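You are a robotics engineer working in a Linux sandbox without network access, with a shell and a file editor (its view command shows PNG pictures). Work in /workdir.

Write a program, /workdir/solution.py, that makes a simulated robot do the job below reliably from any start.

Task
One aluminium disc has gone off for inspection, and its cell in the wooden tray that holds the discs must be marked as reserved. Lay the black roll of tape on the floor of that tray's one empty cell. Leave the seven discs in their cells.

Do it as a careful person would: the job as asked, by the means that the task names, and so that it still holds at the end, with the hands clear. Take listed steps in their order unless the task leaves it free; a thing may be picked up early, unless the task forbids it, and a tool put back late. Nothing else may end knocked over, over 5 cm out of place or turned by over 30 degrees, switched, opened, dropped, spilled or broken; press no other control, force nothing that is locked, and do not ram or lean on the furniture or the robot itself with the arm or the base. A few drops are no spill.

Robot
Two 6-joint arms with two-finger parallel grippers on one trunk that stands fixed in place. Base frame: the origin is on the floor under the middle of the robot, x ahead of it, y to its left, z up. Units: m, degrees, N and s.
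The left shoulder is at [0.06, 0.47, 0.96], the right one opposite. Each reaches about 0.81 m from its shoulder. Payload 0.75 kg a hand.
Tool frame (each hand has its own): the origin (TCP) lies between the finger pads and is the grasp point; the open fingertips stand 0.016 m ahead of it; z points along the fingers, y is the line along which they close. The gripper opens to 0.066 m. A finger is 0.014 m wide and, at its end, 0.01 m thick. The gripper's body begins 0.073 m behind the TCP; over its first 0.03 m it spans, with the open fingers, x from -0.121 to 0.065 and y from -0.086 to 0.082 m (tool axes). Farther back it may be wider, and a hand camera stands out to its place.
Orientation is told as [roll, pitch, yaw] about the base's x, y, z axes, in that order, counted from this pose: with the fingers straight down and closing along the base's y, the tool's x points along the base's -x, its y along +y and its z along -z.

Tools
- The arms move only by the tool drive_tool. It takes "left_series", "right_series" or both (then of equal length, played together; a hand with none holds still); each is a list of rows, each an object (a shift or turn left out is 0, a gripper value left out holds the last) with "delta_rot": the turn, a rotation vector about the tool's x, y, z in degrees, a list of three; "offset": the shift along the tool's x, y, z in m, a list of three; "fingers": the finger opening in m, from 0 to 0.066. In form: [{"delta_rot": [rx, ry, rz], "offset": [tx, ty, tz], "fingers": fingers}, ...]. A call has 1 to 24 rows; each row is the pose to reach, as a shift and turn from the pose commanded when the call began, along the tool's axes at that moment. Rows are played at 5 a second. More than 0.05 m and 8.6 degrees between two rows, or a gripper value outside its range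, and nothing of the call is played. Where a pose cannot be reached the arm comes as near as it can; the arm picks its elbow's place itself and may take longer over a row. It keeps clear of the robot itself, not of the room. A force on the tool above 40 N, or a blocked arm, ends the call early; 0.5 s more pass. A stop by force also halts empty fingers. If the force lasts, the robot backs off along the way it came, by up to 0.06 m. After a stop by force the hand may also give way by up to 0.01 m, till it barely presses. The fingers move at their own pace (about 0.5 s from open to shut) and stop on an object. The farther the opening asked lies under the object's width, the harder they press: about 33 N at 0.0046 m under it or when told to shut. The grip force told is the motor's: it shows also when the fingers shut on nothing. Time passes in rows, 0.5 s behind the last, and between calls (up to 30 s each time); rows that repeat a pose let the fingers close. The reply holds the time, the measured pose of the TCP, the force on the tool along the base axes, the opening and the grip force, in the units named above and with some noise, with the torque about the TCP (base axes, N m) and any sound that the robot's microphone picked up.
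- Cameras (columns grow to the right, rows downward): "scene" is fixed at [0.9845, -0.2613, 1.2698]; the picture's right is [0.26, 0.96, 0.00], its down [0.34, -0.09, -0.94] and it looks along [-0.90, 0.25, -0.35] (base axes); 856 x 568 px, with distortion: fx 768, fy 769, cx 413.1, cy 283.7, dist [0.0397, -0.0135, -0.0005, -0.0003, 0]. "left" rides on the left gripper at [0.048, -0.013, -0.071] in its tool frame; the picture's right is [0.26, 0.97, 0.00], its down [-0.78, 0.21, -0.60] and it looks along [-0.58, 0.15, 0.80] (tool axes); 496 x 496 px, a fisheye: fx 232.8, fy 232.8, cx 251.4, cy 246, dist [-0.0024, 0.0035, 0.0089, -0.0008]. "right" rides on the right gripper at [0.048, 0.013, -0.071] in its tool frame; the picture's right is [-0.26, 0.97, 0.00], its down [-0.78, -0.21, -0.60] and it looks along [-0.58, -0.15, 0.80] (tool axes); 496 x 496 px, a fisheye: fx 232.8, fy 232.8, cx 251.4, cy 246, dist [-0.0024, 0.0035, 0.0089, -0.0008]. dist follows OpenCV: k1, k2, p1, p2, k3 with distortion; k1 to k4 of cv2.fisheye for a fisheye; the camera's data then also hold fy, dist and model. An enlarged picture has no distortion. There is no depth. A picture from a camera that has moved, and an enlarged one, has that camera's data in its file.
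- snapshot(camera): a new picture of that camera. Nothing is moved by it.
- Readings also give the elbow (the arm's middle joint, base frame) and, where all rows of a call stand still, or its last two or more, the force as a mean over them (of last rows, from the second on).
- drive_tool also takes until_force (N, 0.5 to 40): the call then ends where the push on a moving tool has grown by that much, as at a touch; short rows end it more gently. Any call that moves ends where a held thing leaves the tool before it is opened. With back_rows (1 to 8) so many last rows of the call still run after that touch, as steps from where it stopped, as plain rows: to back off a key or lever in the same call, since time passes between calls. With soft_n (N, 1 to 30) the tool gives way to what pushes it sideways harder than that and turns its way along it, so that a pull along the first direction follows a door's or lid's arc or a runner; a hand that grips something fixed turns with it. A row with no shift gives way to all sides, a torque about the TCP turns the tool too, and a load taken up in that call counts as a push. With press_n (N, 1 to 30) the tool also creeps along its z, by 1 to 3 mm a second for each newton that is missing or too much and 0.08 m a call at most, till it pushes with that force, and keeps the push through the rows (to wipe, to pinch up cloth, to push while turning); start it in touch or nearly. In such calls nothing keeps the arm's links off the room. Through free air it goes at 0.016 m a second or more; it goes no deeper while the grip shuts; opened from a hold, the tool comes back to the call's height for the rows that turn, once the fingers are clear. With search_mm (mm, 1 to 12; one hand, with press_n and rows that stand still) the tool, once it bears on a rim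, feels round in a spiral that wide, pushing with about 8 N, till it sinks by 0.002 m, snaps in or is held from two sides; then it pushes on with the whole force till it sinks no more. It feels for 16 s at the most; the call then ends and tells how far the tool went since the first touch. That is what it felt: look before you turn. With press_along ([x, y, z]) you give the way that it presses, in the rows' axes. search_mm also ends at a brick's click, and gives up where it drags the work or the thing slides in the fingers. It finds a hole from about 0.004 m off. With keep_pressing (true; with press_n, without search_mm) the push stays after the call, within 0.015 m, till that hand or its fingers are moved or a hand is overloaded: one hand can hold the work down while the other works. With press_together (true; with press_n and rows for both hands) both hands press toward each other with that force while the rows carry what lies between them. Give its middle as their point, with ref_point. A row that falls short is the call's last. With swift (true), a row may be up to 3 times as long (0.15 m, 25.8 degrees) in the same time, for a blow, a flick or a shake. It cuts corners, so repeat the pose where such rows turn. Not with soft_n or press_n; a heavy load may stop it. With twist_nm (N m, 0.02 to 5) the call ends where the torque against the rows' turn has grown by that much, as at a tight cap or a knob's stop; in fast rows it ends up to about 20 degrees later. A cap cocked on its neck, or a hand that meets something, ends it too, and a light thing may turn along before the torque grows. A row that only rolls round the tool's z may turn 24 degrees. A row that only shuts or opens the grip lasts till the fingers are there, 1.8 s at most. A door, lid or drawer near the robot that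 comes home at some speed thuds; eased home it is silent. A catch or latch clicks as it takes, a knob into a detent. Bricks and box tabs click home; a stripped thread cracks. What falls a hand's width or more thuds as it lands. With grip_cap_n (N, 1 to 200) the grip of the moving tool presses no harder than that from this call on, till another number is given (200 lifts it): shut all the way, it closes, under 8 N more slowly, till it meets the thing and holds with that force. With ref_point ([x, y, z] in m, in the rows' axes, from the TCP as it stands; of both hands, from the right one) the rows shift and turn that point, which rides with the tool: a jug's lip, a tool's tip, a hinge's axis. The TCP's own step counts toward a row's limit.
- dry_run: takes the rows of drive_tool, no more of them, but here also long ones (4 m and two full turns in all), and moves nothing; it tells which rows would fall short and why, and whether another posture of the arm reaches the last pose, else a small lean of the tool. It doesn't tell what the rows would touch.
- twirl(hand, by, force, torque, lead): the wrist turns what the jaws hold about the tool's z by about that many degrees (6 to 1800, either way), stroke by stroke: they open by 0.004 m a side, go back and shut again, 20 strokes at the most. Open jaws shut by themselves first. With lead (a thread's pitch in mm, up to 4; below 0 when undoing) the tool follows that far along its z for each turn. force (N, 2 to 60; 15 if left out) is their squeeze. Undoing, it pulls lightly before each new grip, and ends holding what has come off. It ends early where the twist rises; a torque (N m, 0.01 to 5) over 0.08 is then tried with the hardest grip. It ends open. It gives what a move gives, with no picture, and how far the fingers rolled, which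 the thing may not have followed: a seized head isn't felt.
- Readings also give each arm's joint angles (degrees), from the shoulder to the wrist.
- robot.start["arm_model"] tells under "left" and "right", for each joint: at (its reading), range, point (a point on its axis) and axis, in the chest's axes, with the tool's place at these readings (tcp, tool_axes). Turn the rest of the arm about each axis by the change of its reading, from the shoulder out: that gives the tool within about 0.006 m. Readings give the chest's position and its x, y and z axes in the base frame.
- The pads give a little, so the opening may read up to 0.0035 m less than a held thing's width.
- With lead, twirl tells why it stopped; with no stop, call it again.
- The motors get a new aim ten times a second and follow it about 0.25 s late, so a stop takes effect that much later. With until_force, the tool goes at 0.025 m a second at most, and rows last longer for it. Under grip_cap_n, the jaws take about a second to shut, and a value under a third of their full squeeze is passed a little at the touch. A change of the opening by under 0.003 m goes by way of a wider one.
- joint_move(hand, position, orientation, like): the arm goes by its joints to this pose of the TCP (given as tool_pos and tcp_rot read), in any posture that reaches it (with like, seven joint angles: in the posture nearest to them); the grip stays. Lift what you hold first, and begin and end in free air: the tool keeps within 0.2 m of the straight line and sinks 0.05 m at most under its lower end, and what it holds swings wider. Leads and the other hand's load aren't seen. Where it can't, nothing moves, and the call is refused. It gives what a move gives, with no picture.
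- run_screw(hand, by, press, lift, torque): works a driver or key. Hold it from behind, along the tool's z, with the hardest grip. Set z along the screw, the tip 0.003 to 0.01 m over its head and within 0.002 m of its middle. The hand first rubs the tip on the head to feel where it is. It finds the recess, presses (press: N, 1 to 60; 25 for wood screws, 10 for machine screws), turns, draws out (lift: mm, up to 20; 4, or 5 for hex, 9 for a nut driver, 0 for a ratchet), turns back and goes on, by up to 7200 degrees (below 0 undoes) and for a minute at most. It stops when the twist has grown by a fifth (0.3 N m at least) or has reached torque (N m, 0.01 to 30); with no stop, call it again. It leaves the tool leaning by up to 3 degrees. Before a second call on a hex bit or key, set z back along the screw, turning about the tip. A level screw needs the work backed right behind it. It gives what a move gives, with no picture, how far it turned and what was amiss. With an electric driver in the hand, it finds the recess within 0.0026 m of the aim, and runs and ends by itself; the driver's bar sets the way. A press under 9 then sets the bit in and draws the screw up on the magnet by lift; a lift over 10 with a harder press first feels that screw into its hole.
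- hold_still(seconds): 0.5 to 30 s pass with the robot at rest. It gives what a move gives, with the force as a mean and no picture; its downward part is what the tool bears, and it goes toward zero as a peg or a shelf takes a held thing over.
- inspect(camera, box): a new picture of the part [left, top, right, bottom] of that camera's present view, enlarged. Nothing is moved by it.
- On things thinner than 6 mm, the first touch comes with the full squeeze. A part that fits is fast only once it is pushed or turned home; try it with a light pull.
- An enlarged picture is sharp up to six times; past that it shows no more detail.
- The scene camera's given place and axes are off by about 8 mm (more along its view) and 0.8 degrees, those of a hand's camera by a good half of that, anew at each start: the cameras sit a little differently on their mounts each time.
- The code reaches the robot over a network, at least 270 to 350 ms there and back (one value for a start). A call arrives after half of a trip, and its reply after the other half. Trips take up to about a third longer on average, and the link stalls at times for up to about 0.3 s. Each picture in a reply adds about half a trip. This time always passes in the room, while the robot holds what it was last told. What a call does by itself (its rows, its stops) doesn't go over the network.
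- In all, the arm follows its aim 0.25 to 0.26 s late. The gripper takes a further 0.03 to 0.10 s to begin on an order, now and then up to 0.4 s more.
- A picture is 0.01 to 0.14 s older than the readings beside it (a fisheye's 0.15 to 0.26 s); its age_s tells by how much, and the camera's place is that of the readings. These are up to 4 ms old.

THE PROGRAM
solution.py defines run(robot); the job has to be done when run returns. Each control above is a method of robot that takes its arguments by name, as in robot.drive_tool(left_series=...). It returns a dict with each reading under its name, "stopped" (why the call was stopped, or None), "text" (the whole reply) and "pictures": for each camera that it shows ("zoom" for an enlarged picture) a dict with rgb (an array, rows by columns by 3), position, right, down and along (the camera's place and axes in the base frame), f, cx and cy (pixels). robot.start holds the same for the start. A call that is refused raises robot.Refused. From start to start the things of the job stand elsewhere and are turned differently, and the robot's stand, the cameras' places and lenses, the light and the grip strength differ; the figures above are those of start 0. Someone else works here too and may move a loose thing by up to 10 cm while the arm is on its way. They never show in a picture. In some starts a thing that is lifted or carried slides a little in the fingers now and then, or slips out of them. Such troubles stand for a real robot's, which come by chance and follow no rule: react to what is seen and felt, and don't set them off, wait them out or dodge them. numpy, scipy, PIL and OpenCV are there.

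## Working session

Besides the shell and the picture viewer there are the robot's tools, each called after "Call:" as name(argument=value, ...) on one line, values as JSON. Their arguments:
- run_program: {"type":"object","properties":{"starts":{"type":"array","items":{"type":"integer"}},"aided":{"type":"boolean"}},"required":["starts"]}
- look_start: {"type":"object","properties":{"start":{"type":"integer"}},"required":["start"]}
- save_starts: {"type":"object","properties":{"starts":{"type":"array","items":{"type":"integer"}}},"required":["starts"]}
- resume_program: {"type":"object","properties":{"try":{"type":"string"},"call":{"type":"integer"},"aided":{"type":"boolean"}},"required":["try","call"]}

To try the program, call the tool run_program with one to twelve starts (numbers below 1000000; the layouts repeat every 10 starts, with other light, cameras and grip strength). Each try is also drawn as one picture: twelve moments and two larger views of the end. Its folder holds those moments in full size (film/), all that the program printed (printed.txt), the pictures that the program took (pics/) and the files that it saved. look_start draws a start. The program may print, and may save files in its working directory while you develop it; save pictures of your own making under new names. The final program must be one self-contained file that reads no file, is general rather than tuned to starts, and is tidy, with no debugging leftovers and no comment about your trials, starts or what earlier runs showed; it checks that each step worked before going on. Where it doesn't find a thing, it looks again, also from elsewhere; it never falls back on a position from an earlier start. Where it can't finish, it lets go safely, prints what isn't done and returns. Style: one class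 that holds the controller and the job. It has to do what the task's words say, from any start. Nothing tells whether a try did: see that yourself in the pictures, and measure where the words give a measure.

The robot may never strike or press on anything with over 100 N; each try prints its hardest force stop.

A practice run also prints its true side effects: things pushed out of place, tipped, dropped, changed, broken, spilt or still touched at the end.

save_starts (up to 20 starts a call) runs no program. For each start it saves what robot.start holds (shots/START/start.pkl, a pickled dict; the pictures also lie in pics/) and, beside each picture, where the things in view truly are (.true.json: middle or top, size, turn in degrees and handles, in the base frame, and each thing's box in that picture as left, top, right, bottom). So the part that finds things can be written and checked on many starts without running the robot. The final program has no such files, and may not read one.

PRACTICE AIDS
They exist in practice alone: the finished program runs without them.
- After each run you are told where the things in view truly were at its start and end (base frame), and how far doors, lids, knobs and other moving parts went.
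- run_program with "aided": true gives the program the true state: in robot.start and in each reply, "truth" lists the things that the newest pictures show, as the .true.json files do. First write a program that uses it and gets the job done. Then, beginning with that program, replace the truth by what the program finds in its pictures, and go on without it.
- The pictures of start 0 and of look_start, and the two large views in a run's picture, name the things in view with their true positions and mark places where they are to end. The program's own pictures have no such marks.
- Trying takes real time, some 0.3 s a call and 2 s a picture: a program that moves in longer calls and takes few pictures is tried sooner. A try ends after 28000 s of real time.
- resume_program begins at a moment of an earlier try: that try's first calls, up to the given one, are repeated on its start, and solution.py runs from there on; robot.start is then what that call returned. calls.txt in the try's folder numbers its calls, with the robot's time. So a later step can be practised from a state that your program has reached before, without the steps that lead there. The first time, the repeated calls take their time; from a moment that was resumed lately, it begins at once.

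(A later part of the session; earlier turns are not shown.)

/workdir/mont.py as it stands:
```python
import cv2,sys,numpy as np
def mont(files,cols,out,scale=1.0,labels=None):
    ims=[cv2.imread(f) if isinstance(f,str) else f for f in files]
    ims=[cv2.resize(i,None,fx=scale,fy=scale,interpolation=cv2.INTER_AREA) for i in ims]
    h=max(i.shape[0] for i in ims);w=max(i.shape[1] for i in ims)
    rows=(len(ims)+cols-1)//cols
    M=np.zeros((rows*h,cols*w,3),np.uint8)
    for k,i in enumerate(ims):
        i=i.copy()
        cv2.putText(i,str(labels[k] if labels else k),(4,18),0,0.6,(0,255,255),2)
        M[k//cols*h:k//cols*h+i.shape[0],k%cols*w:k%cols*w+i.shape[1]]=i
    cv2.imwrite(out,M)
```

View /workdir/m3.png

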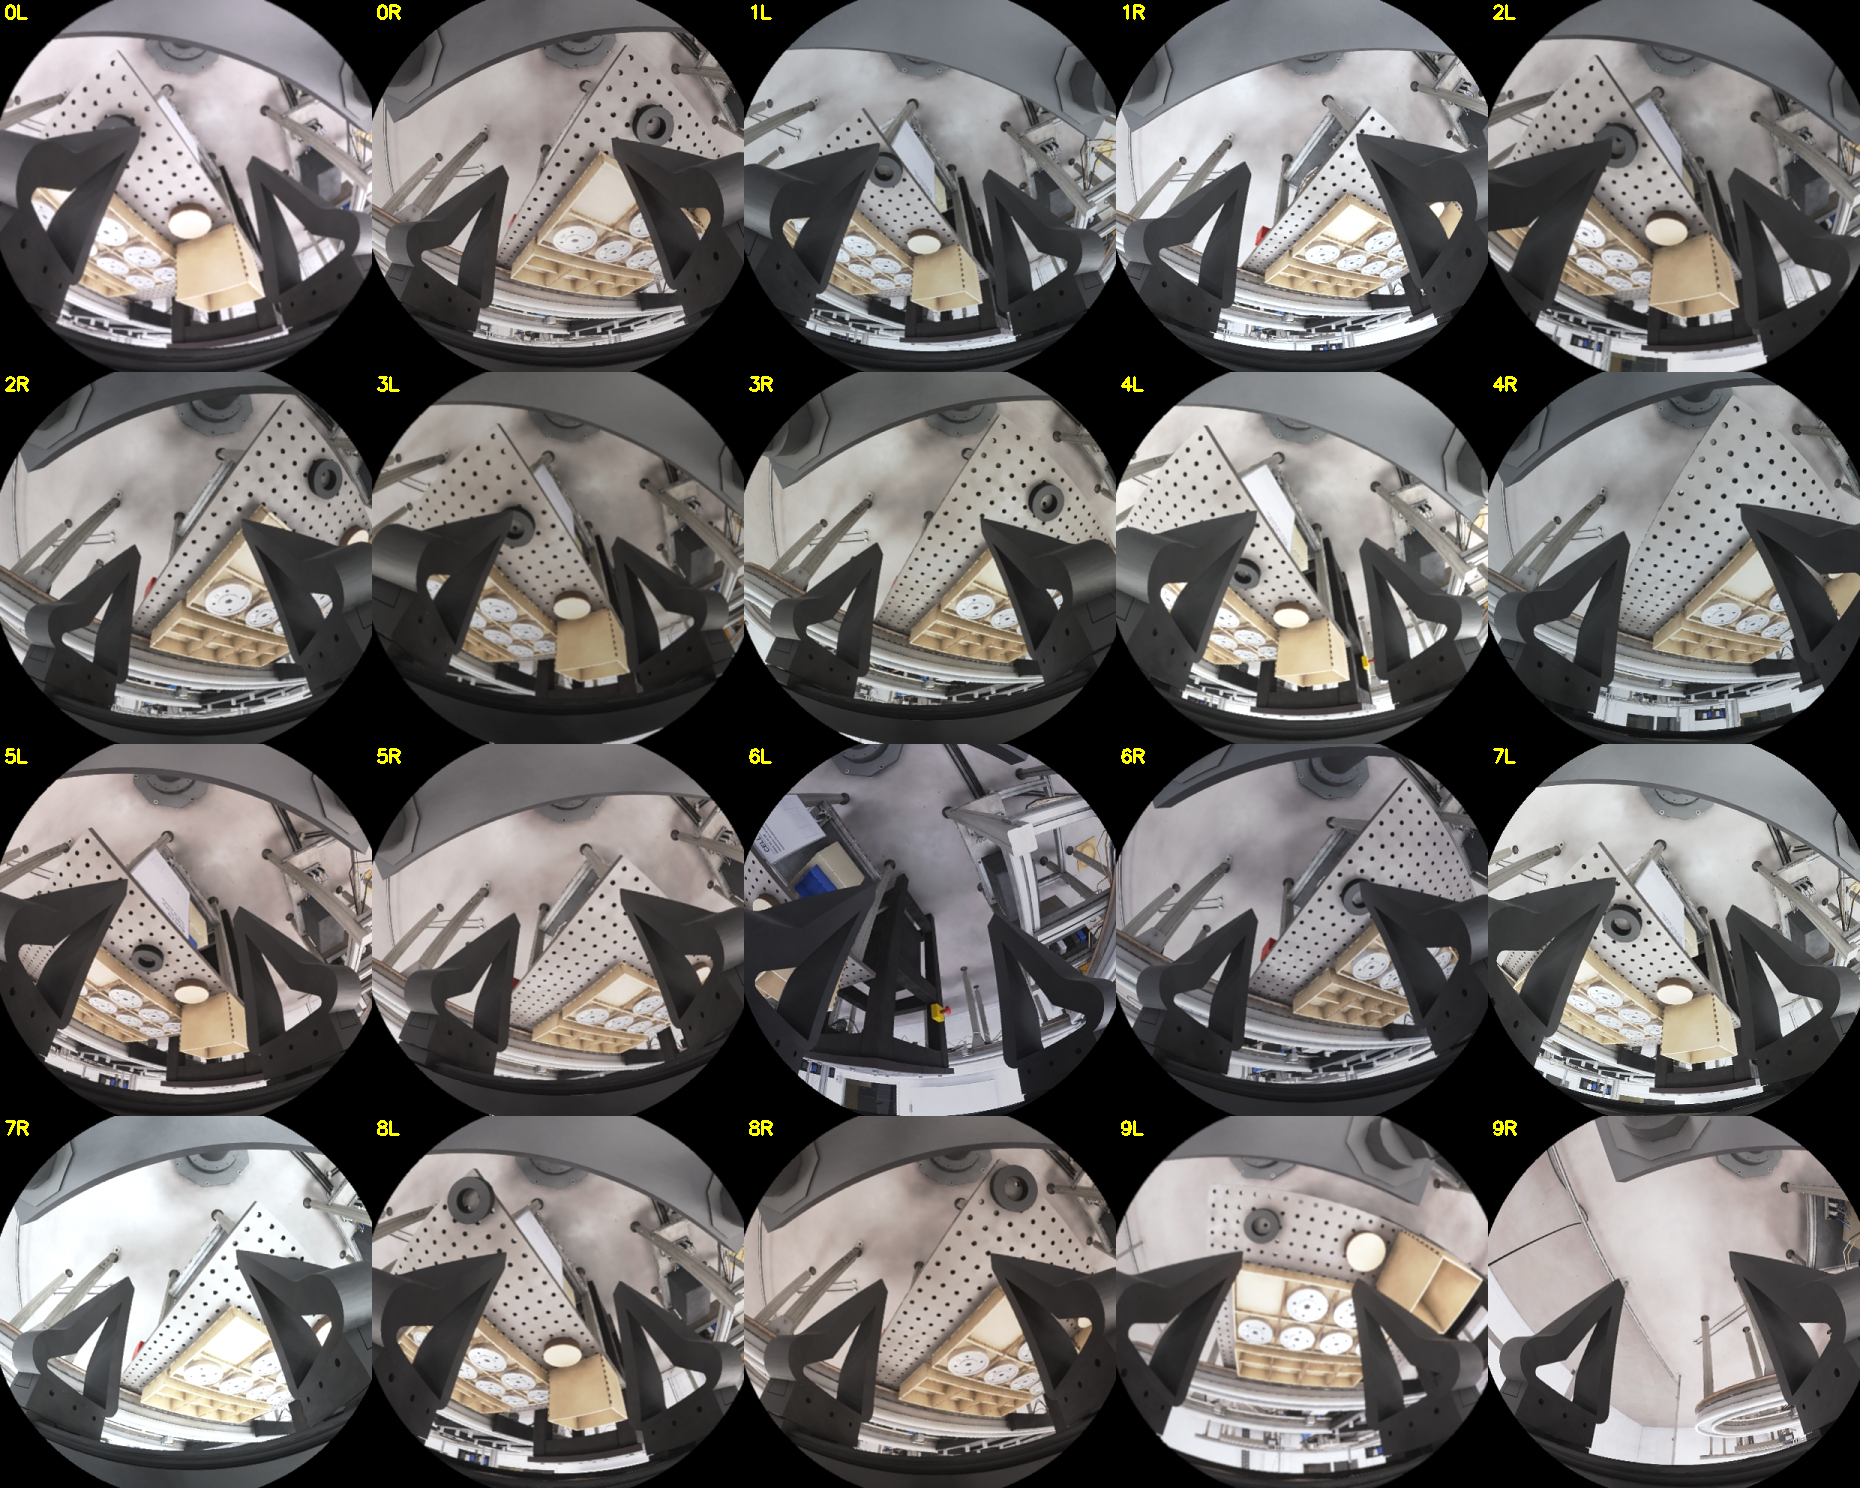

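```bash
cd /workdir; cat > base.py <<'E'
import numpy as np, pickle, time
from scipy.spatial.transform import Rotation as Rot
DOWN=np.diag([-1.,1,-1])
def rpy(a): return Rot.from_euler('xyz',a,degrees=True).as_matrix()@DOWN
def lean_pose(heading,lean): return Rot.from_euler('yz',[-lean,heading],degrees=True).as_matrix()@DOWN
SH={'left':np.array([.06,.47,.96]),'right':np.array([.06,-.47,.96])}
class B:
    def __init__(s,robot):
        s.r=robot; s.last=robot.start; s.n=0; s.log=[]
        s.truth={}
        s.note(robot.start)
    def note(s,rep):
        s.last=rep
        for t in rep.get('truth',[]) if isinstance(rep.get('truth',[]),list) else []:
            if 'name' in t: s.truth[t['name']]=t
        return rep
    def pose(s,h): return np.array(s.last[h+'_tool_pos']),rpy(s.last[h+'_tcp_rot'])
    def step(s,h,p,R,fingers=None,speed=.03,**kw):
        p0,R0=s.pose(h)
        d=R0.T@(p-p0); w=Rot.from_matrix(R0.T@R).as_rotvec(degrees=True)
        n=int(np.clip(np.ceil(max(np.linalg.norm(d)/speed,np.linalg.norm(w)/6)),1,22))
        rows=[dict(offset=list(d*k/n),delta_rot=list(w*k/n)) for k in list(range(1,n+1))+[n]]
        if fingers is not None:
            for r in rows: r['fingers']=fingers
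        rep=s.note(s.r.drive_tool(**{h+'_series':rows},**kw))
        p1,R1=s.pose(h)
        print('step',h,'t',rep['time_s'],'err',np.round((p1-p)*1000,1),np.round(Rot.from_matrix(R1@R.T).as_rotvec(degrees=True),1),'F',rep[h+'_contact_force'],'w',rep[h+'_grip_width'],rep[h+'_finger_force'],rep['stopped'],list(rep['pictures']))
        return rep
    def go(s,h,p,R,fingers=None,n=3):
        for i in range(n): s.step(h,np.array(p),R,fingers)
    def snap(s,cam,tag,box=None):
        rep=s.r.snapshot(camera=cam) if box is None else s.r.inspect(camera=cam,box=box)
        pickle.dump(rep,open(f'{s.n:02d}_{tag}.pkl','wb')); s.n+=1
        if 'left_tool_pos' in rep: s.note(rep)
        return rep
E
cat base.py > solution.py; cat >> solution.py <<'E'
def run(robot):
    b=B(robot)
    print(robot.start['truth'])
    h='left'
    tape=np.array(b.truth['insulating tape roll']['centre']); cell=np.array(b.truth['disc tray cell 1']['top'])
    d=tape-SH[h]; hd=np.degrees(np.arctan2(d[1],d[0]))
    u=np.array([np.cos(np.radians(hd)),np.sin(np.radians(hd)),0])
    b.go(h,tape-u*.06+[0,0,.14],lean_pose(hd,20))
    print(b.last['text'])
    r=b.snap(h,'a'); print(r['text']); print({k:v for k,v in r['pictures'][h].items() if k!='rgb'})
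    b.go(h,tape-u*.03+[0,0,.08],lean_pose(hd,45),fingers=.045)
    b.snap(h,'b'); r=b.snap(h,'bz',[100,50,400,350]); print(r['text']); print({k:(v if k!='rgb' else v.shape) for k,v in r['pictures']['zoom'].items()})
    b.snap('scene','s')
    d=cell-SH[h]; hd=np.degrees(np.arctan2(d[1],d[0]))
    u=np.array([np.cos(np.radians(hd)),np.sin(np.radians(hd)),0])
    b.go(h,cell-u*.03+[0,0,.07],lean_pose(hd,45),fingers=.017)
    print(b.last['text'])
    b.snap(h,'c');b.snap('scene','s')
    b.go(h,cell-u*.01+[0,0,.05],lean_pose(hd,45),fingers=.0)
    print(b.last['text'])
    b.snap(h,'d');b.snap('scene','s')
    print(robot.dry_run(left_series=[dict(offset=[0,0,.05])])['text'])
    b.go(h,cell-u*.15+[0,0,.15],lean_pose(hd,20),fingers=.0)
    b.snap(h,'e')
E
```

```text
(no output)
```

Call:
run_program(starts=[5], aided=true)

```text
start 5: the program ran to its end; ended at 27 s after 25 calls; force stops 0; side effects: none; picture: runs/002_start5/film.png
truly, at the start (base frame, m): insulating tape roll middle [0.546, 0.13, 0.909], turned 1.0 degrees; disc tray cell 1 top [0.606, -0.004, 0.928], turned -45.0 degrees; plywood disc middle [0.646, 0.25, 0.912], turned -45.0 degrees; aluminium disc middle [0.687, 0.078, 0.937], turned -5.0 degrees; aluminium disc middle [0.689, -0.087, 0.937], turned -45.0 degrees
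truly, at the end (base frame, m): insulating tape roll middle [0.495, 0.081, 0.909], turned 1.0 degrees; disc tray cell 1 top [0.606, -0.004, 0.928], turned -45.0 degrees; aluminium disc middle [0.687, 0.078, 0.937], turned -5.0 degrees; plywood disc middle [0.646, 0.25, 0.912], turned -45.0 degrees; aluminium disc middle [0.689, -0.087, 0.937], turned -45.0 degrees; aluminium disc middle [0.769, 0.159, 0.937], turned 35.0 degrees; disc tray middle [0.77, 0.077, 0.92], turned -45.0 degrees; aluminium disc middle [0.771, -0.006, 0.937], turned -5.0 degrees; aluminium disc middle [0.852, 0.076, 0.937], turned 35.0 degrees; plywood box middle [0.756, 0.353, 0.975], turned -45.0 degrees; aluminium disc middle [0.85, 0.24, 0.937], turned 75.0 degrees
  0. ] [-0.   0.2 -0.4] F [-21.2, 18.8, -6.2] w 0.0169 0.0 None []
step left t 15.7 err [ 0.6 -0.4 -0.1] [ 0.   0.2 -0.3] F [-6.8, 5.2, 0.6] w 0.0169 0.1 None []
time_s: 15.7
left_tool_pos: [0.5839, 0.0153, 0.9979]
left_tcp_rot: [-0.2, -44.8, -41.1]
left_contact_force: [-6.8, 5.2, 0.6]
left_wrist_torque: [0.09, -0.06, 0.04]
left_grip_width: 0.0169
left_finger_force: 0.1
left_joint angles: [40.9, 44.6, 0.0, 43.9, 0.4, 46.7, -0.5]
left_elbow: [0.2504, 0.3023, 1.1325]
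right_tool_pos: [0.2776, -0.083, 1.0913]
right_tcp_rot: [-0.6, 0.3, 0.1]
right_contact_force: [-0.5, -1.3, -1.4]
right_wrist_torque: [0.09, -0.07, 0.03]
right_grip_width: 0.066
right_finger_force: 0.2
right_joint angles: [60.7, 18.9, 0.0, 58.3, 0.0, 103.5, 60.5]
right_elbow: [0.1363, -0.3355, 1.2256]
left joints allow a turn about the tool's z of: [170.0, -170.0]
chest position: [-0.0, 0.0001, 0.9598]
chest axes: [[1.0, 0.0, 0.0], [0.0, 1.0, 0.0], [0.0, 0.0, 1.0]]
step left t 17.9 err [1.3 1.6 0.7] [ 0.2 -0.   0.2] F [-2.3, 2.8, 2.2] w 0.0 25.6 None []
step left t 19.1 err [1.8 0.7 0.4] [ 0.1 -0.3  0.2] F [8.1, -5.4, 5.4] w 0.0 25.6 None []
step left t 20.4 err [ 0.4 -0.7  0.1] [-0.2  0.   0. ] F [-3.3, 3.8, 0.2] w 0.0 26.1 None []
time_s: 20.4
left_tool_pos: [0.5988, 0.0019, 0.9781]
left_tcp_rot: [-0.2, -45.1, -40.8]
left_contact_force: [-3.3, 3.8, 0.2]
left_wrist_torque: [-0.12, -0.21, 0.01]
left_grip_width: 0.0
left_finger_force: 26.1
left_joint angles: [40.9, 52.0, 0.0, 34.0, 0.2, 48.9, 0.0]
left_elbow: [0.2668, 0.2882, 1.0983]
right_tool_pos: [0.2776, -0.083, 1.0913]
right_tcp_rot: [-0.6, 0.3, 0.1]
right_contact_force: [-0.7, -1.1, -0.5]
right_wrist_torque: [0.1, -0.08, 0.02]
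right_grip_width: 0.066
right_finger_force: 0.0
right_joint angles: [60.7, 18.9, 0.0, 58.2, 0.0, 103.5, 60.5]
right_elbow: [0.1363, -0.3355, 1.2256]
left joints allow a turn about the tool's z of: [170.0, -170.0]
chest position: [-0.0, 0.0001, 0.9598]
chest axes: [[1.0, 0.0, 0.0], [0.0, 1.0, 0.0], [0.0, 0.0, 1.0]]
left hand would fall short: row 1 (row 1: the arm is stretched; short by 0.026 m and 0.0 degrees; no clear posture reaches the last pose from here; it does with the tool turned by [-20.0, -23.0, 0.0] degrees about the base axes)
step left t 24.0 err [  1.   -1.6 -20.2] [ 1.2  1.6 -0.1] F [-1.7, 1.9, -7.9] w 0.0 25.8 None []
step left t 25.2 err [-0.3 -0.  -0.1] [ 0.1  0.2 -0. ] F [7.6, -6.4, -1.0] w 0.0 26.1 None []
step left t 26.5 err [-0.3 -0.   0.4] [ 0.1  0.1 -0. ] F [7.9, -6.9, -0.4] w 0.0 25.9 None []
```

```bash
cd /workdir; ls -R runs/002_start5 | head -60; cut -c1-400 runs/002_start5/printed.txt | grep -v '^right\|^chest' | head -70; cat runs/002_start5/calls.txt | cut -c1-150 | head -10
```

```text
runs/002_start5:
00_a.pkl
01_b.pkl
02_bz.pkl
03_s.pkl
04_c.pkl
05_s.pkl
06_d.pkl
07_s.pkl
08_e.pkl
calls.txt
film
film.png
pics
printed.txt
solution.py

runs/002_start5/film:
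00_0s.png
01_5s.png
02_5s.png
03_11s.png
04_11s.png
05_16s.png
06_16s.png
07_16s.png
08_21s.png
09_27s.png
10_27s.png
11_27s.png

runs/002_start5/pics:
000_left.json
000_left.png
000_right.json
000_right.png
000_scene.json
000_scene.png
004_left.json
004_left.png
009_left.json
009_left.png
010_zoom.json
010_zoom.png
012_scene.json
012_scene.png
016_left.json
016_left.png
018_scene.json
018_scene.png
022_left.json
022_left.png
023_scene.json
023_scene.png
029_left.json
029_left.png
[{'name': 'insulating tape roll', 'centre': [0.546, 0.13, 0.909], 'size': [0.072, 0.072, 0.019], 'yaw': 1.0, 'tilt': 0, 'foot_top_z': [0.9, 0.919]}, {'name': 'disc tray cell 1', 'top': [0.606, -0.004, 0.928], 'size': [0.11, 0.108], 'yaw': -45.0}, {'name': 'plywood disc', 'centre': [0.646, 0.25, 0.912], 'size': [0.09, 0.09, 0.024], 'yaw': -45.0, 'tilt': 0, 'foot_top_z': [0.9, 0.924]}, {'name': 'alu
step left t 2.4 err [-3.3  1.5  1. ] [0.1 0.4 0.2] F [-14.4, 9.5, -5.9] w 0.066 0.1 None []
step left t 3.6 err [-0.  -0.4  0.5] [-0.1 -0.  -0.3] F [-15.4, 9.8, -4.8] w 0.066 0.0 None []
step left t 4.8 err [ 1.  -0.3  0.5] [-0.1 -0.2  0.1] F [-15.5, 9.8, -7.9] w 0.066 0.1 None []
time_s: 4.8
left_tool_pos: [0.4978, 0.1641, 1.0495]
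left_tcp_rot: [0.0, -20.2, -34.9]
left_contact_force: [-15.5, 9.8, -7.9]
left_wrist_torque: [-0.24, -0.21, -0.06]
left_grip_width: 0.066
left_finger_force: 0.1
left_joint angles: [34.9, 21.6, 0.0, 64.5, 0.0, 73.7, 0.0]
left_elbow: [0.1978, 0.375, 1.2148]
left joints allow a turn about the tool's z of: [170.0, -170.0]
taken
{'position': array([0.4334, 0.1925, 1.0992]), 'right': array([ 0.3559,  0.9301, -0.0903]), 'down': array([ 0.547 , -0.129 ,  0.8271]), 'along': array([ 0.7577, -0.3438, -0.5547]), 'f': 232.8, 'cx': 251.4, 'cy': 246.0, 'fy': 232.8, 'dist': array([-0.0024,  0.0035,  0.0089, -0.0008]), 'model': 'fisheye', 'age_s': 0.174}
step left t 7.3 err [  1.9  -0.6 -15.8] [ 0.8  1.3 -0.3] F [14.8, -9.3, -0.4] w 0.0451 0.0 None []
step left t 8.5 err [ 2.5  1.2 -0.5] [ 0.2 -0.2  0.5] F [11.2, -8.0, -2.3] w 0.0451 0.1 None []
step left t 9.8 err [ 0.6 -0.3  1.1] [ 0.1 -0.3  0.1] F [14.5, -9.3, -1.4] w 0.0451 0.1 None []
1.01 times; it has an f, cx and cy of its own
{'position': array([0.4454, 0.184 , 1.0058]), 'right': array([ 0.4066,  0.8959, -0.179 ]), 'down': array([0.2169, 0.0957, 0.9716]), 'along': array([ 0.8875, -0.4338, -0.1553]), 'f': 235.5, 'cx': 251.2, 'cy': 343.6, 'age_s': 0.18, 'rgb': (496, 496, 3)}
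step left t 13.2 err [-3.6  1.2 16.4] [-1.  -1.   0.1] F [-19.6, 17.9, -6.8] w 0.0169 0.0 None []
step left t 14.5 err [-1.3 -2.5  0. ] [-0.   0.2 -0.4] F [-21.2, 18.8, -6.2] w 0.0169 0.0 None []
step left t 15.7 err [ 0.6 -0.4 -0.1] [ 0.   0.2 -0.3] F [-6.8, 5.2, 0.6] w 0.0169 0.1 None []
time_s: 15.7
left_tool_pos: [0.5839, 0.0153, 0.9979]
left_tcp_rot: [-0.2, -44.8, -41.1]
left_contact_force: [-6.8, 5.2, 0.6]
left_wrist_torque: [0.09, -0.06, 0.04]
left_grip_width: 0.0169
left_finger_force: 0.1
left_joint angles: [40.9, 44.6, 0.0, 43.9, 0.4, 46.7, -0.5]
left_elbow: [0.2504, 0.3023, 1.1325]
left joints allow a turn about the tool's z of: [170.0, -170.0]
step left t 17.9 err [1.3 1.6 0.7] [ 0.2 -0.   0.2] F [-2.3, 2.8, 2.2] w 0.0 25.6 None []
step left t 19.1 err [1.8 0.7 0.4] [ 0.1 -0.3  0.2] F [8.1, -5.4, 5.4] w 0.0 25.6 None []
step left t 20.4 err [ 0.4 -0.7  0.1] [-0.2  0.   0. ] F [-3.3, 3.8, 0.2] w 0.0 26.1 None []
time_s: 20.4
left_tool_pos: [0.5988, 0.0019, 0.9781]
left_tcp_rot: [-0.2, -45.1, -40.8]
left_contact_force: [-3.3, 3.8, 0.2]
left_wrist_torque: [-0.12, -0.21, 0.01]
left_grip_width: 0.0
left_finger_force: 26.1
left_joint angles: [40.9, 52.0, 0.0, 34.0, 0.2, 48.9, 0.0]
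left_elbow: [0.2668, 0.2882, 1.0983]
left joints allow a turn about the tool's z of: [170.0, -170.0]
left hand would fall short: row 1 (row 1: the arm is stretched; short by 0.026 m and 0.0 degrees; no clear posture reaches the last pose from here; it does with the tool turned by [-20.0, -23.0, 0.0] degrees about the base axes)
step left t 24.0 err [  1.   -1.6 -20.2] [ 1.2  1.6 -0.1] F [-1.7, 1.9, -7.9] w 0.0 25.8 None []
step left t 25.2 err [-0.3 -0.  -0.1] [ 0.1  0.2 -0. ] F [7.6, -6.4, -1.0] w 0.0 26.1 None []
step left t 26.5 err [-0.3 -0.   0.4] [ 0.1  0.1 -0. ] F [7.9, -6.9, -0.4] w 0.0 25.9 None []
1 2.4 s drive_tool
2 3.6 s drive_tool
3 4.8 s drive_tool
4 5.1 s snapshot
5 7.3 s drive_tool
6 8.5 s drive_tool
7 9.8 s drive_tool
8 10.1 s snapshot
9 10.5 s inspect
10 11.0 s snapshot
```

View /workdir/runs/002_start5/film.png

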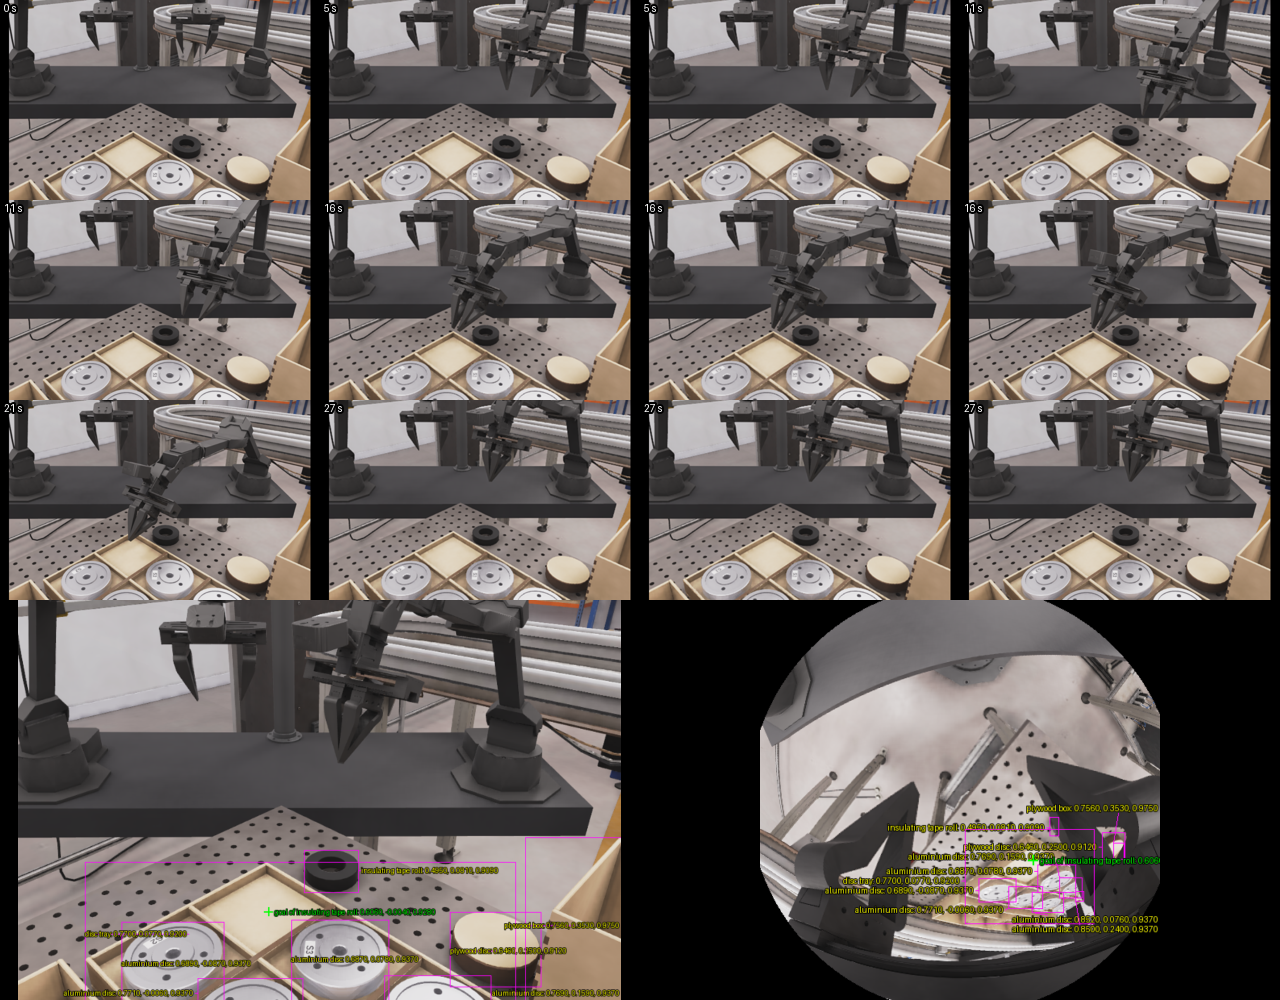

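```bash
cd /workdir; python3 -c "
from mont import *
p='runs/002_start5/pics/'
mont([p+f for f in ['004_left.png','009_left.png','010_zoom.png','016_left.png','022_left.png','029_left.png']],3,'m1.png',1)
"
```

```text
(no output)
```

View /workdir/m1.png

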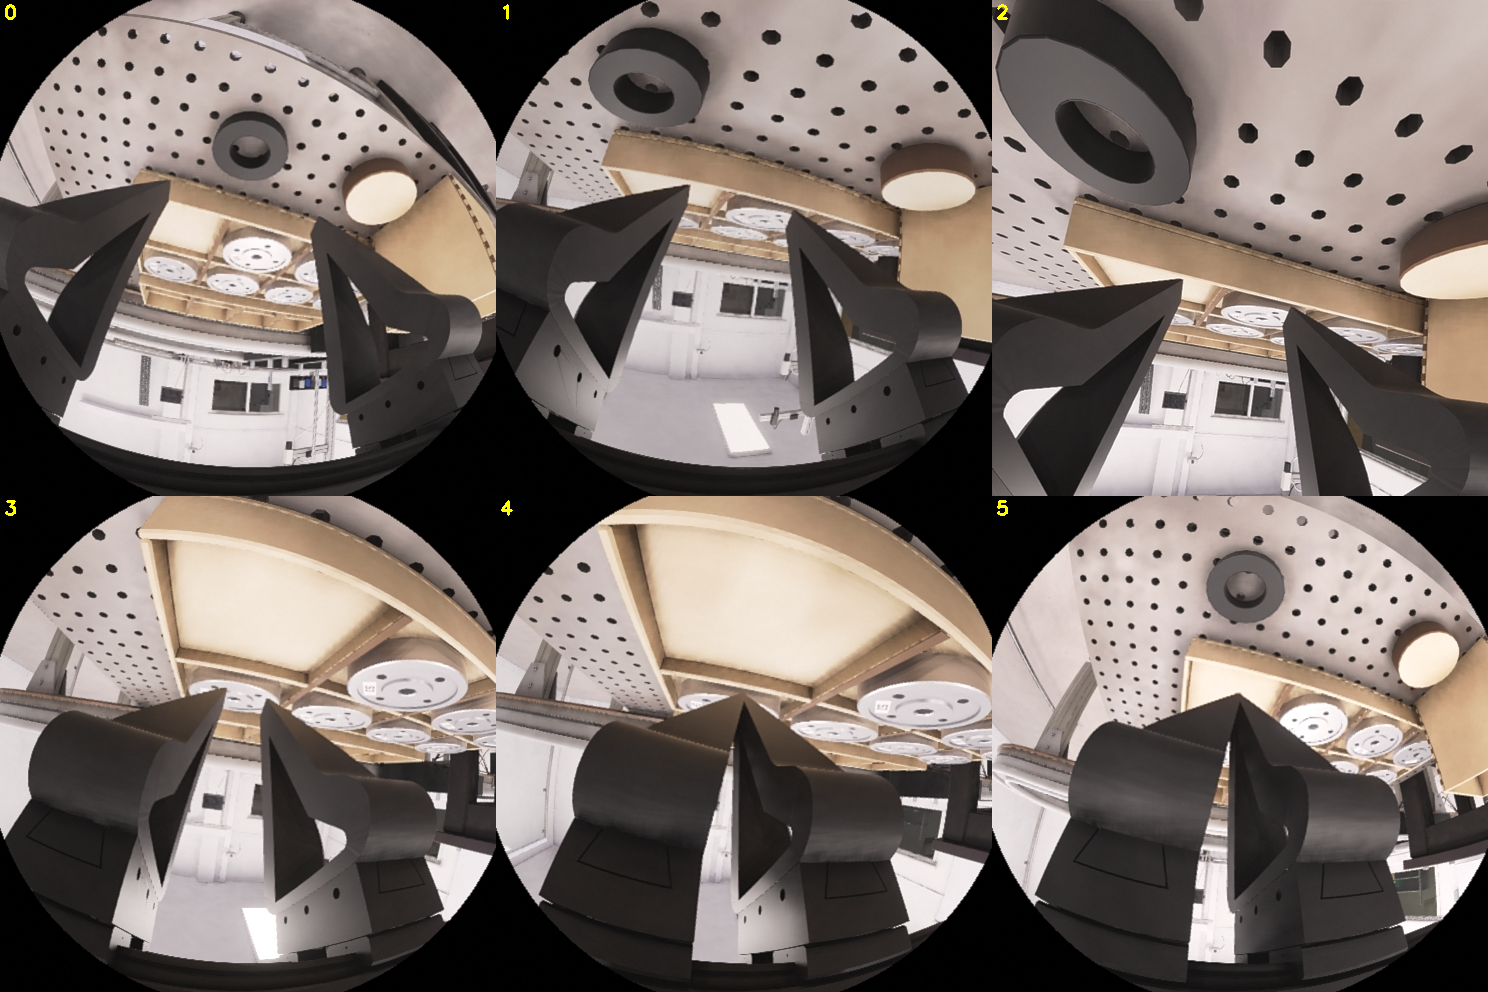

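```bash
cd /workdir; cat > geo.py <<'E'
import numpy as np, cv2, json, pickle
from scipy.spatial.transform import Rotation as Rot
from scipy.spatial import cKDTree
from scipy.optimize import least_squares
def load(path):
    d=json.load(open(path+'.json')); d['rgb']=cv2.imread(path+'.png')[:,:,::-1].copy(); return cam(d)
def cam(d):
    d=dict(d); d['p']=np.array(d['position'],float)
    d['R']=Rot.from_matrix(np.array([d['right'],d['down'],d['along']]).T).as_matrix(); return d
def project(c,P):
    q=(np.asarray(P)-c['p'])@c['R']; x,y,z=q[...,0],q[...,1],q[...,2]
    k=c.get('dist'); 
    if c.get('model')=='fisheye':
        r=np.hypot(x,y)+1e-12; t=np.minimum(np.arctan2(r,z),1.5); t2=t*t
        s=t*(1+t2*(k[0]+t2*(k[1]+t2*(k[2]+t2*k[3]))))/r; a,b=x*s,y*s
    else:
        z=np.maximum(z,1e-3); a,b=x/z,y/z
        if k is not None:
            r2=np.minimum(a*a+b*b,1.5); s=1+r2*(k[0]+r2*(k[1]+r2*k[4]))
            a,b=a*s+2*k[2]*a*b+k[3]*(r2+2*a*a),b*s+k[2]*(r2+2*b*b)+2*k[3]*a*b
    return np.stack([c['cx']+c['f']*a,c['cy']+c.get('fy',c['f'])*b],-1)
def rays(c,px):
    px=np.asarray(px,float).reshape(-1,2)
    a=(px[:,0]-c['cx'])/c['f']; b=(px[:,1]-c['cy'])/c.get('fy',c['f']); k=c.get('dist')
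    if c.get('model')=='fisheye':
        d=np.hypot(a,b)+1e-12; t=d.copy()
        for _ in range(12):
            t2=t*t; t=d/(1+t2*(k[0]+t2*(k[1]+t2*(k[2]+t2*k[3]))))
        v=np.stack([a/d*np.sin(t),b/d*np.sin(t),np.cos(t)],1)
    else:
        n=np.stack([a,b],1)
        if k is not None: n=cv2.undistortPoints(n[:,None],np.eye(3),np.array(k))[:,0]
        v=np.c_[n,np.ones(len(n))]; v/=np.linalg.norm(v,axis=1)[:,None]
    return v@c['R'].T
def onplane(c,px,z):
    v=rays(c,px); return c['p']+v*((z-c['p'][2])/v[:,2])[:,None]
def topview(c,centre,half,z,res,img=None):
    g=np.arange(-half,half+res/2,res); X,Y=np.meshgrid(centre[0]+g,centre[1]+g)
    uv=project(c,np.stack([X,Y,np.full_like(X,z)],-1)).astype(np.float32)
    return cv2.remap(c['rgb'] if img is None else img,uv[...,0],uv[...,1],cv2.INTER_LINEAR),uv
def holes(c,z=.9):
    res=.001; half=.25
    top,uv=topview(c,c['p'][:2],half,z,res)
    g=top.astype(np.float32).mean(2)
    bg=cv2.morphologyEx(cv2.GaussianBlur(g,(0,0),1),cv2.MORPH_CLOSE,cv2.getStructuringElement(cv2.MORPH_ELLIPSE,(17,17)))
    dark=1-g/(bg+1)
    n,lab,st,ce=cv2.connectedComponentsWithStats(((dark>.3)&(bg>60)).astype(np.uint8))
    w,h,a=st[:,2],st[:,3],st[:,4]
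    ok=(a>20)&(a<130)&(np.maximum(w,h)<1.6*np.minimum(w,h))&(a>.6*w*h)
    P=c['p'][:2]-half+ce[ok]*res
    return np.c_[P,np.full(len(P),z)]
def level(c,pitch,z=.9,dbg=False):
    P=holes(c,z)
    if len(P)<10: return None
    px=project(c,P); V=rays(c,px); xy=P[:,:2]
    d,idx=cKDTree(xy).query(xy,5); vec=xy[idx[:,1:]]-xy[:,None]; ok=np.abs(d[:,1:]/pitch-1)<.25
    e=(np.exp(4j*np.arctan2(vec[...,1],vec[...,0]))*ok).sum(1)
    best=None
    for seed in np.argsort(-np.abs(e)+3*np.linalg.norm(xy-c['p'][:2],axis=1))[:4]:
        if not ok[seed].any(): continue
        def lat(q):
            W=V@Rot.from_rotvec([q[0],q[1],0]).as_matrix().T
            Q=W[:,:2]*(-q[2]/W[:,2])[:,None]; Q=Q-Q[seed]
            cs,sn=np.cos(q[3]),np.sin(q[3]); return (Q@np.array([[cs,-sn],[sn,cs]]))/pitch-q[4:]
        h0=c['p'][2]-z
        q=np.array([0,0,h0*pitch/d[seed,1:][ok[seed]].mean(),np.angle(e[seed])/4,0,0])
        for rad,tol in ((1.6,.25),(2.5,.2),(3.5,.2),(5,.2),(8,.15),(20,.12),(20,.08)):
            L=lat(q); I=np.round(L); use=(np.linalg.norm(I,axis=1)<rad)&(np.linalg.norm(L-I,axis=1)<tol)
            q=least_squares(lambda q:np.r_[(lat(q)-I)[use].ravel(),q[:2]*.1],q,loss='soft_l1',f_scale=.03).x
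        if best is None or use.sum()>best[0]: best=(use.sum(),q,np.sqrt(((lat(q)-I)[use]**2).mean())*pitch,px[use])
    if best is None: return None
    n,q,rms,pu=best
    o=dict(c); o['R']=Rot.from_rotvec([q[0],q[1],0]).as_matrix()@c['R']; o['p']=np.r_[c['p'][:2],z+q[2]]
    o.update(n=n,N=len(P),rms=rms,tilt=np.degrees(q[:2]),dz=z+q[2]-c['p'][2],yaw=np.degrees(q[3]),used=pu)
    return o
E
python3 - <<'E'
from geo import *
from mont import *
c=load('shots/5/pics/000_scene')
P=holes(dict(c,p=c['p']))
top,_=topview(c,[.5,0],.3,.9,.001); cv2.imwrite('t.png',top[:,:,::-1])
ims=[top[:,:,::-1]]
for f in ['000_left','000_right','004_left','009_left','016_left','022_left','029_left']:
    c=load('runs/002_start5/pics/'+f)
    P=holes(c); d,_=cKDTree(P).query(P,2); 
    o=level(c,.03)
    print(f,len(P),np.median(d[:,1]),None if o is None else (o['n'],round(o['rms']*1000,2),o['tilt'].round(2),round(o['dz']*1000,1),round(o['yaw'],2),c['p'].round(3)))
    if f in('004_left','029_left'): ims.append(topview(o,[.5,0],.3,.919,.001)[0][:,:,::-1])
mont(ims,3,'m1.png')
E
```

```text
000_left 31 0.029158934966735613 (np.int64(26), np.float64(0.29), array([-0.37, -0.04]), np.float64(6.5), np.float64(-41.43), array([0.259, 0.164, 1.162]))
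000_right 22 0.02977586020340953 (np.int64(22), np.float64(0.32), array([2.22, 1.12]), np.float64(1.6), np.float64(41.8), array([ 0.23 , -0.07 ,  1.161]))
004_left 57 0.029186809009060587 (np.int64(57), np.float64(0.58), array([ 0.76, -1.41]), np.float64(3.7), np.float64(-41.48), array([0.433, 0.192, 1.099]))
009_left 41 0.026506877077151138 (np.int64(41), np.float64(0.71), array([ 1.58, -2.58]), np.float64(4.4), np.float64(-42.2), array([0.446, 0.184, 1.006]))
016_left 18 0.029157421824458435 (np.int64(15), np.float64(0.2), array([ 1.27, -2.6 ]), np.float64(4.3), np.float64(-42.03), array([0.512, 0.06 , 1.014]))
022_left 20 0.02885337586755041 (np.int64(16), np.float64(0.31), array([ 1.02, -2.7 ]), np.float64(3.0), np.float64(-42.11), array([0.527, 0.046, 0.994]))
029_left 78 0.02885143324716438 (np.int64(76), np.float64(0.71), array([ 0.62, -1.46]), np.float64(3.0), np.float64(-41.45), array([0.432, 0.129, 1.128]))
```

View /workdir/m1.png

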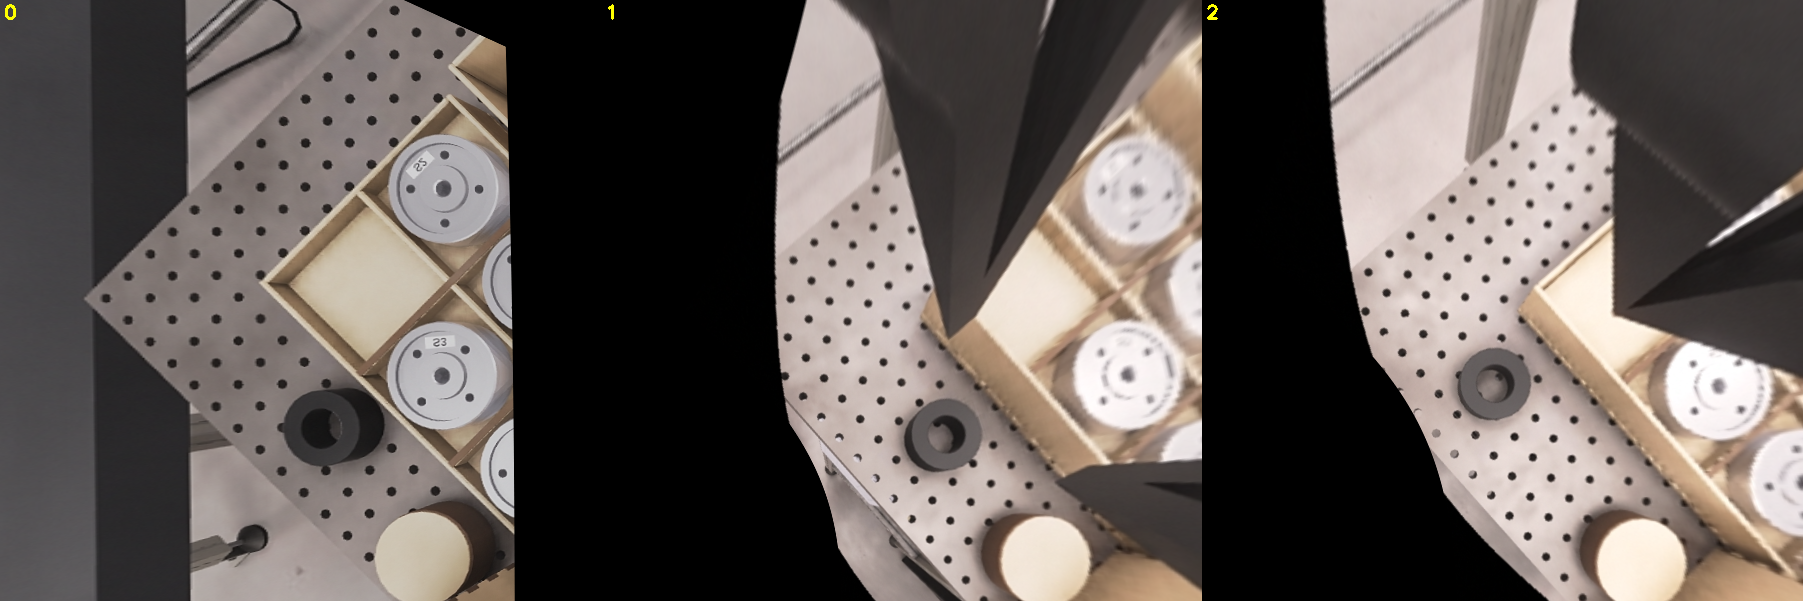

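```bash
cd /workdir; python3 - <<'E'
from geo import *
import geo
# scene camera: joint fit of pose, grid and true disc centres
res=[]
for s in range(20):
    c=load(f'shots/{s}/pics/000_scene')
    T=json.load(open(f'shots/{s}/pics/000_scene.true.json'))['things']
    cell=[t for t in T if 'cell' in t['name']][0]; yaw=np.radians(cell['yaw'])
    A=np.array([[np.cos(yaw),np.sin(yaw)],[-np.sin(yaw),np.cos(yaw)]])
    ctr=np.array(cell['top'][:2])
    top,uv=topview(c,ctr,.3,.9,.001); g=top.astype(np.float32).mean(2)
    bg=cv2.morphologyEx(cv2.GaussianBlur(g,(0,0),1),cv2.MORPH_CLOSE,cv2.getStructuringElement(cv2.MORPH_ELLIPSE,(17,17)))
    n,lab,st,ce=cv2.connectedComponentsWithStats(((1-g/(bg+1)>.3)&(bg>50)).astype(np.uint8))
    w,h,a=st[:,2],st[:,3],st[:,4]
    ok=(a>30)&(a<130)&(np.maximum(w,h)<1.4*np.minimum(w,h))&(a>.6*w*h)
    P=ctr-.3+ce[ok]*.001; L=(P-ctr)@A.T
    keep=(L[:,0]<-.07)|(L[:,1]<-.07); P=P[keep];L=L[keep]
    if len(P)<25: continue
    V=rays(c,project(c,np.c_[P,np.full(len(P),.9)]))
    pit=[]
    for ax in (0,1):
        pp=np.arange(.027,.034,.00005); sc=np.abs(np.exp(2j*np.pi*L[:,ax][None]/pp[:,None]).mean(1)); pit.append((round(pp[sc.argmax()]*1000,2),round(sc.max(),2)))
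    print(s,len(P),pit, np.median(a[ok])**.5*1.128)
    res.append([pit[0][0],pit[1][0]])
print(np.median(res,0),np.mean(res,0))
E
```

```text
0 36 [(np.float64(31.7), np.float64(0.83)), (np.float64(30.7), np.float64(0.72))] 9.768766554688469
1 50 [(np.float64(31.35), np.float64(0.83)), (np.float64(30.55), np.float64(0.91))] 9.233077926672124
2 32 [(np.float64(29.5), np.float64(0.98)), (np.float64(28.55), np.float64(0.97))] 8.881880881885323
3 63 [(np.float64(30.45), np.float64(0.95)), (np.float64(29.55), np.float64(0.95))] 9.094226740080762
4 75 [(np.float64(30.15), np.float64(0.92)), (np.float64(29.25), np.float64(0.96))] 8.953222436642575
5 84 [(np.float64(31.2), np.float64(0.97)), (np.float64(30.75), np.float64(0.95))] 9.703422901224082
6 103 [(np.float64(31.65), np.float64(0.92)), (np.float64(30.9), np.float64(0.92))] 9.898159828978313
7 46 [(np.float64(31.25), np.float64(0.89)), (np.float64(31.6), np.float64(0.81))] 9.504696944142932
8 63 [(np.float64(29.6), np.float64(0.97)), (np.float64(28.5), np.float64(1.0))] 9.024
9 48 [(np.float64(29.65), np.float64(0.97)), (np.float64(29.45), np.float64(0.95))] 9.19856162668925
10 38 [(np.float64(31.65), np.float64(0.81)), (np.float64(30.55), np.float64(0.82))] 9.571397390141106
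11 57 [(np.float64(30.95), np.float64(0.93)), (np.float64(30.05), np.float64(0.87))] 9.301726291393441
12 34 [(np.float64(30.85), np.float64(0.92)), (np.float64(30.95), np.float64(0.91))] 9.504696944142932
13 70 [(np.float64(31.25), np.float64(0.96)), (np.float64(30.2), np.float64(0.93))] 9.504696944142932
14 60 [(np.float64(29.8), np.float64(0.96)), (np.float64(28.9), np.float64(0.95))] 8.881880881885323
15 75 [(np.float64(30.95), np.float64(0.9)), (np.float64(31.2), np.float64(0.91))] 9.637636224718173
16 89 [(np.float64(31.95), np.float64(0.92)), (np.float64(30.35), np.float64(0.93))] 9.437525099304372
17 37 [(np.float64(30.7), np.float64(0.89)), (np.float64(30.3), np.float64(0.8))] 9.163915320429362
18 64 [(np.float64(30.4), np.float64(0.88)), (np.float64(29.55), np.float64(0.86))] 9.163915320429362
19 46 [(np.float64(29.25), np.float64(0.94)), (np.float64(29.35), np.float64(0.92))] 9.094226740080762
[30.9  30.25] [30.7125 30.06  ]
```

```bash
cd /workdir; python3 - <<'E'
from geo import *
from mont import *
ims=[]
for f in ['runs/002_start5/pics/004_left','runs/002_start5/pics/009_left','runs/002_start5/pics/016_left','shots/8/pics/000_right']:
    c=load(f); im=c['rgb'][150:330,100:400,::-1]
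    im=(255*(im/255.)**.6).astype(np.uint8)
    ims.append(cv2.resize(im,None,fx=3,fy=3,interpolation=cv2.INTER_CUBIC))
mont(ims,2,'m1.png')
E
```

```text
(no output)
```

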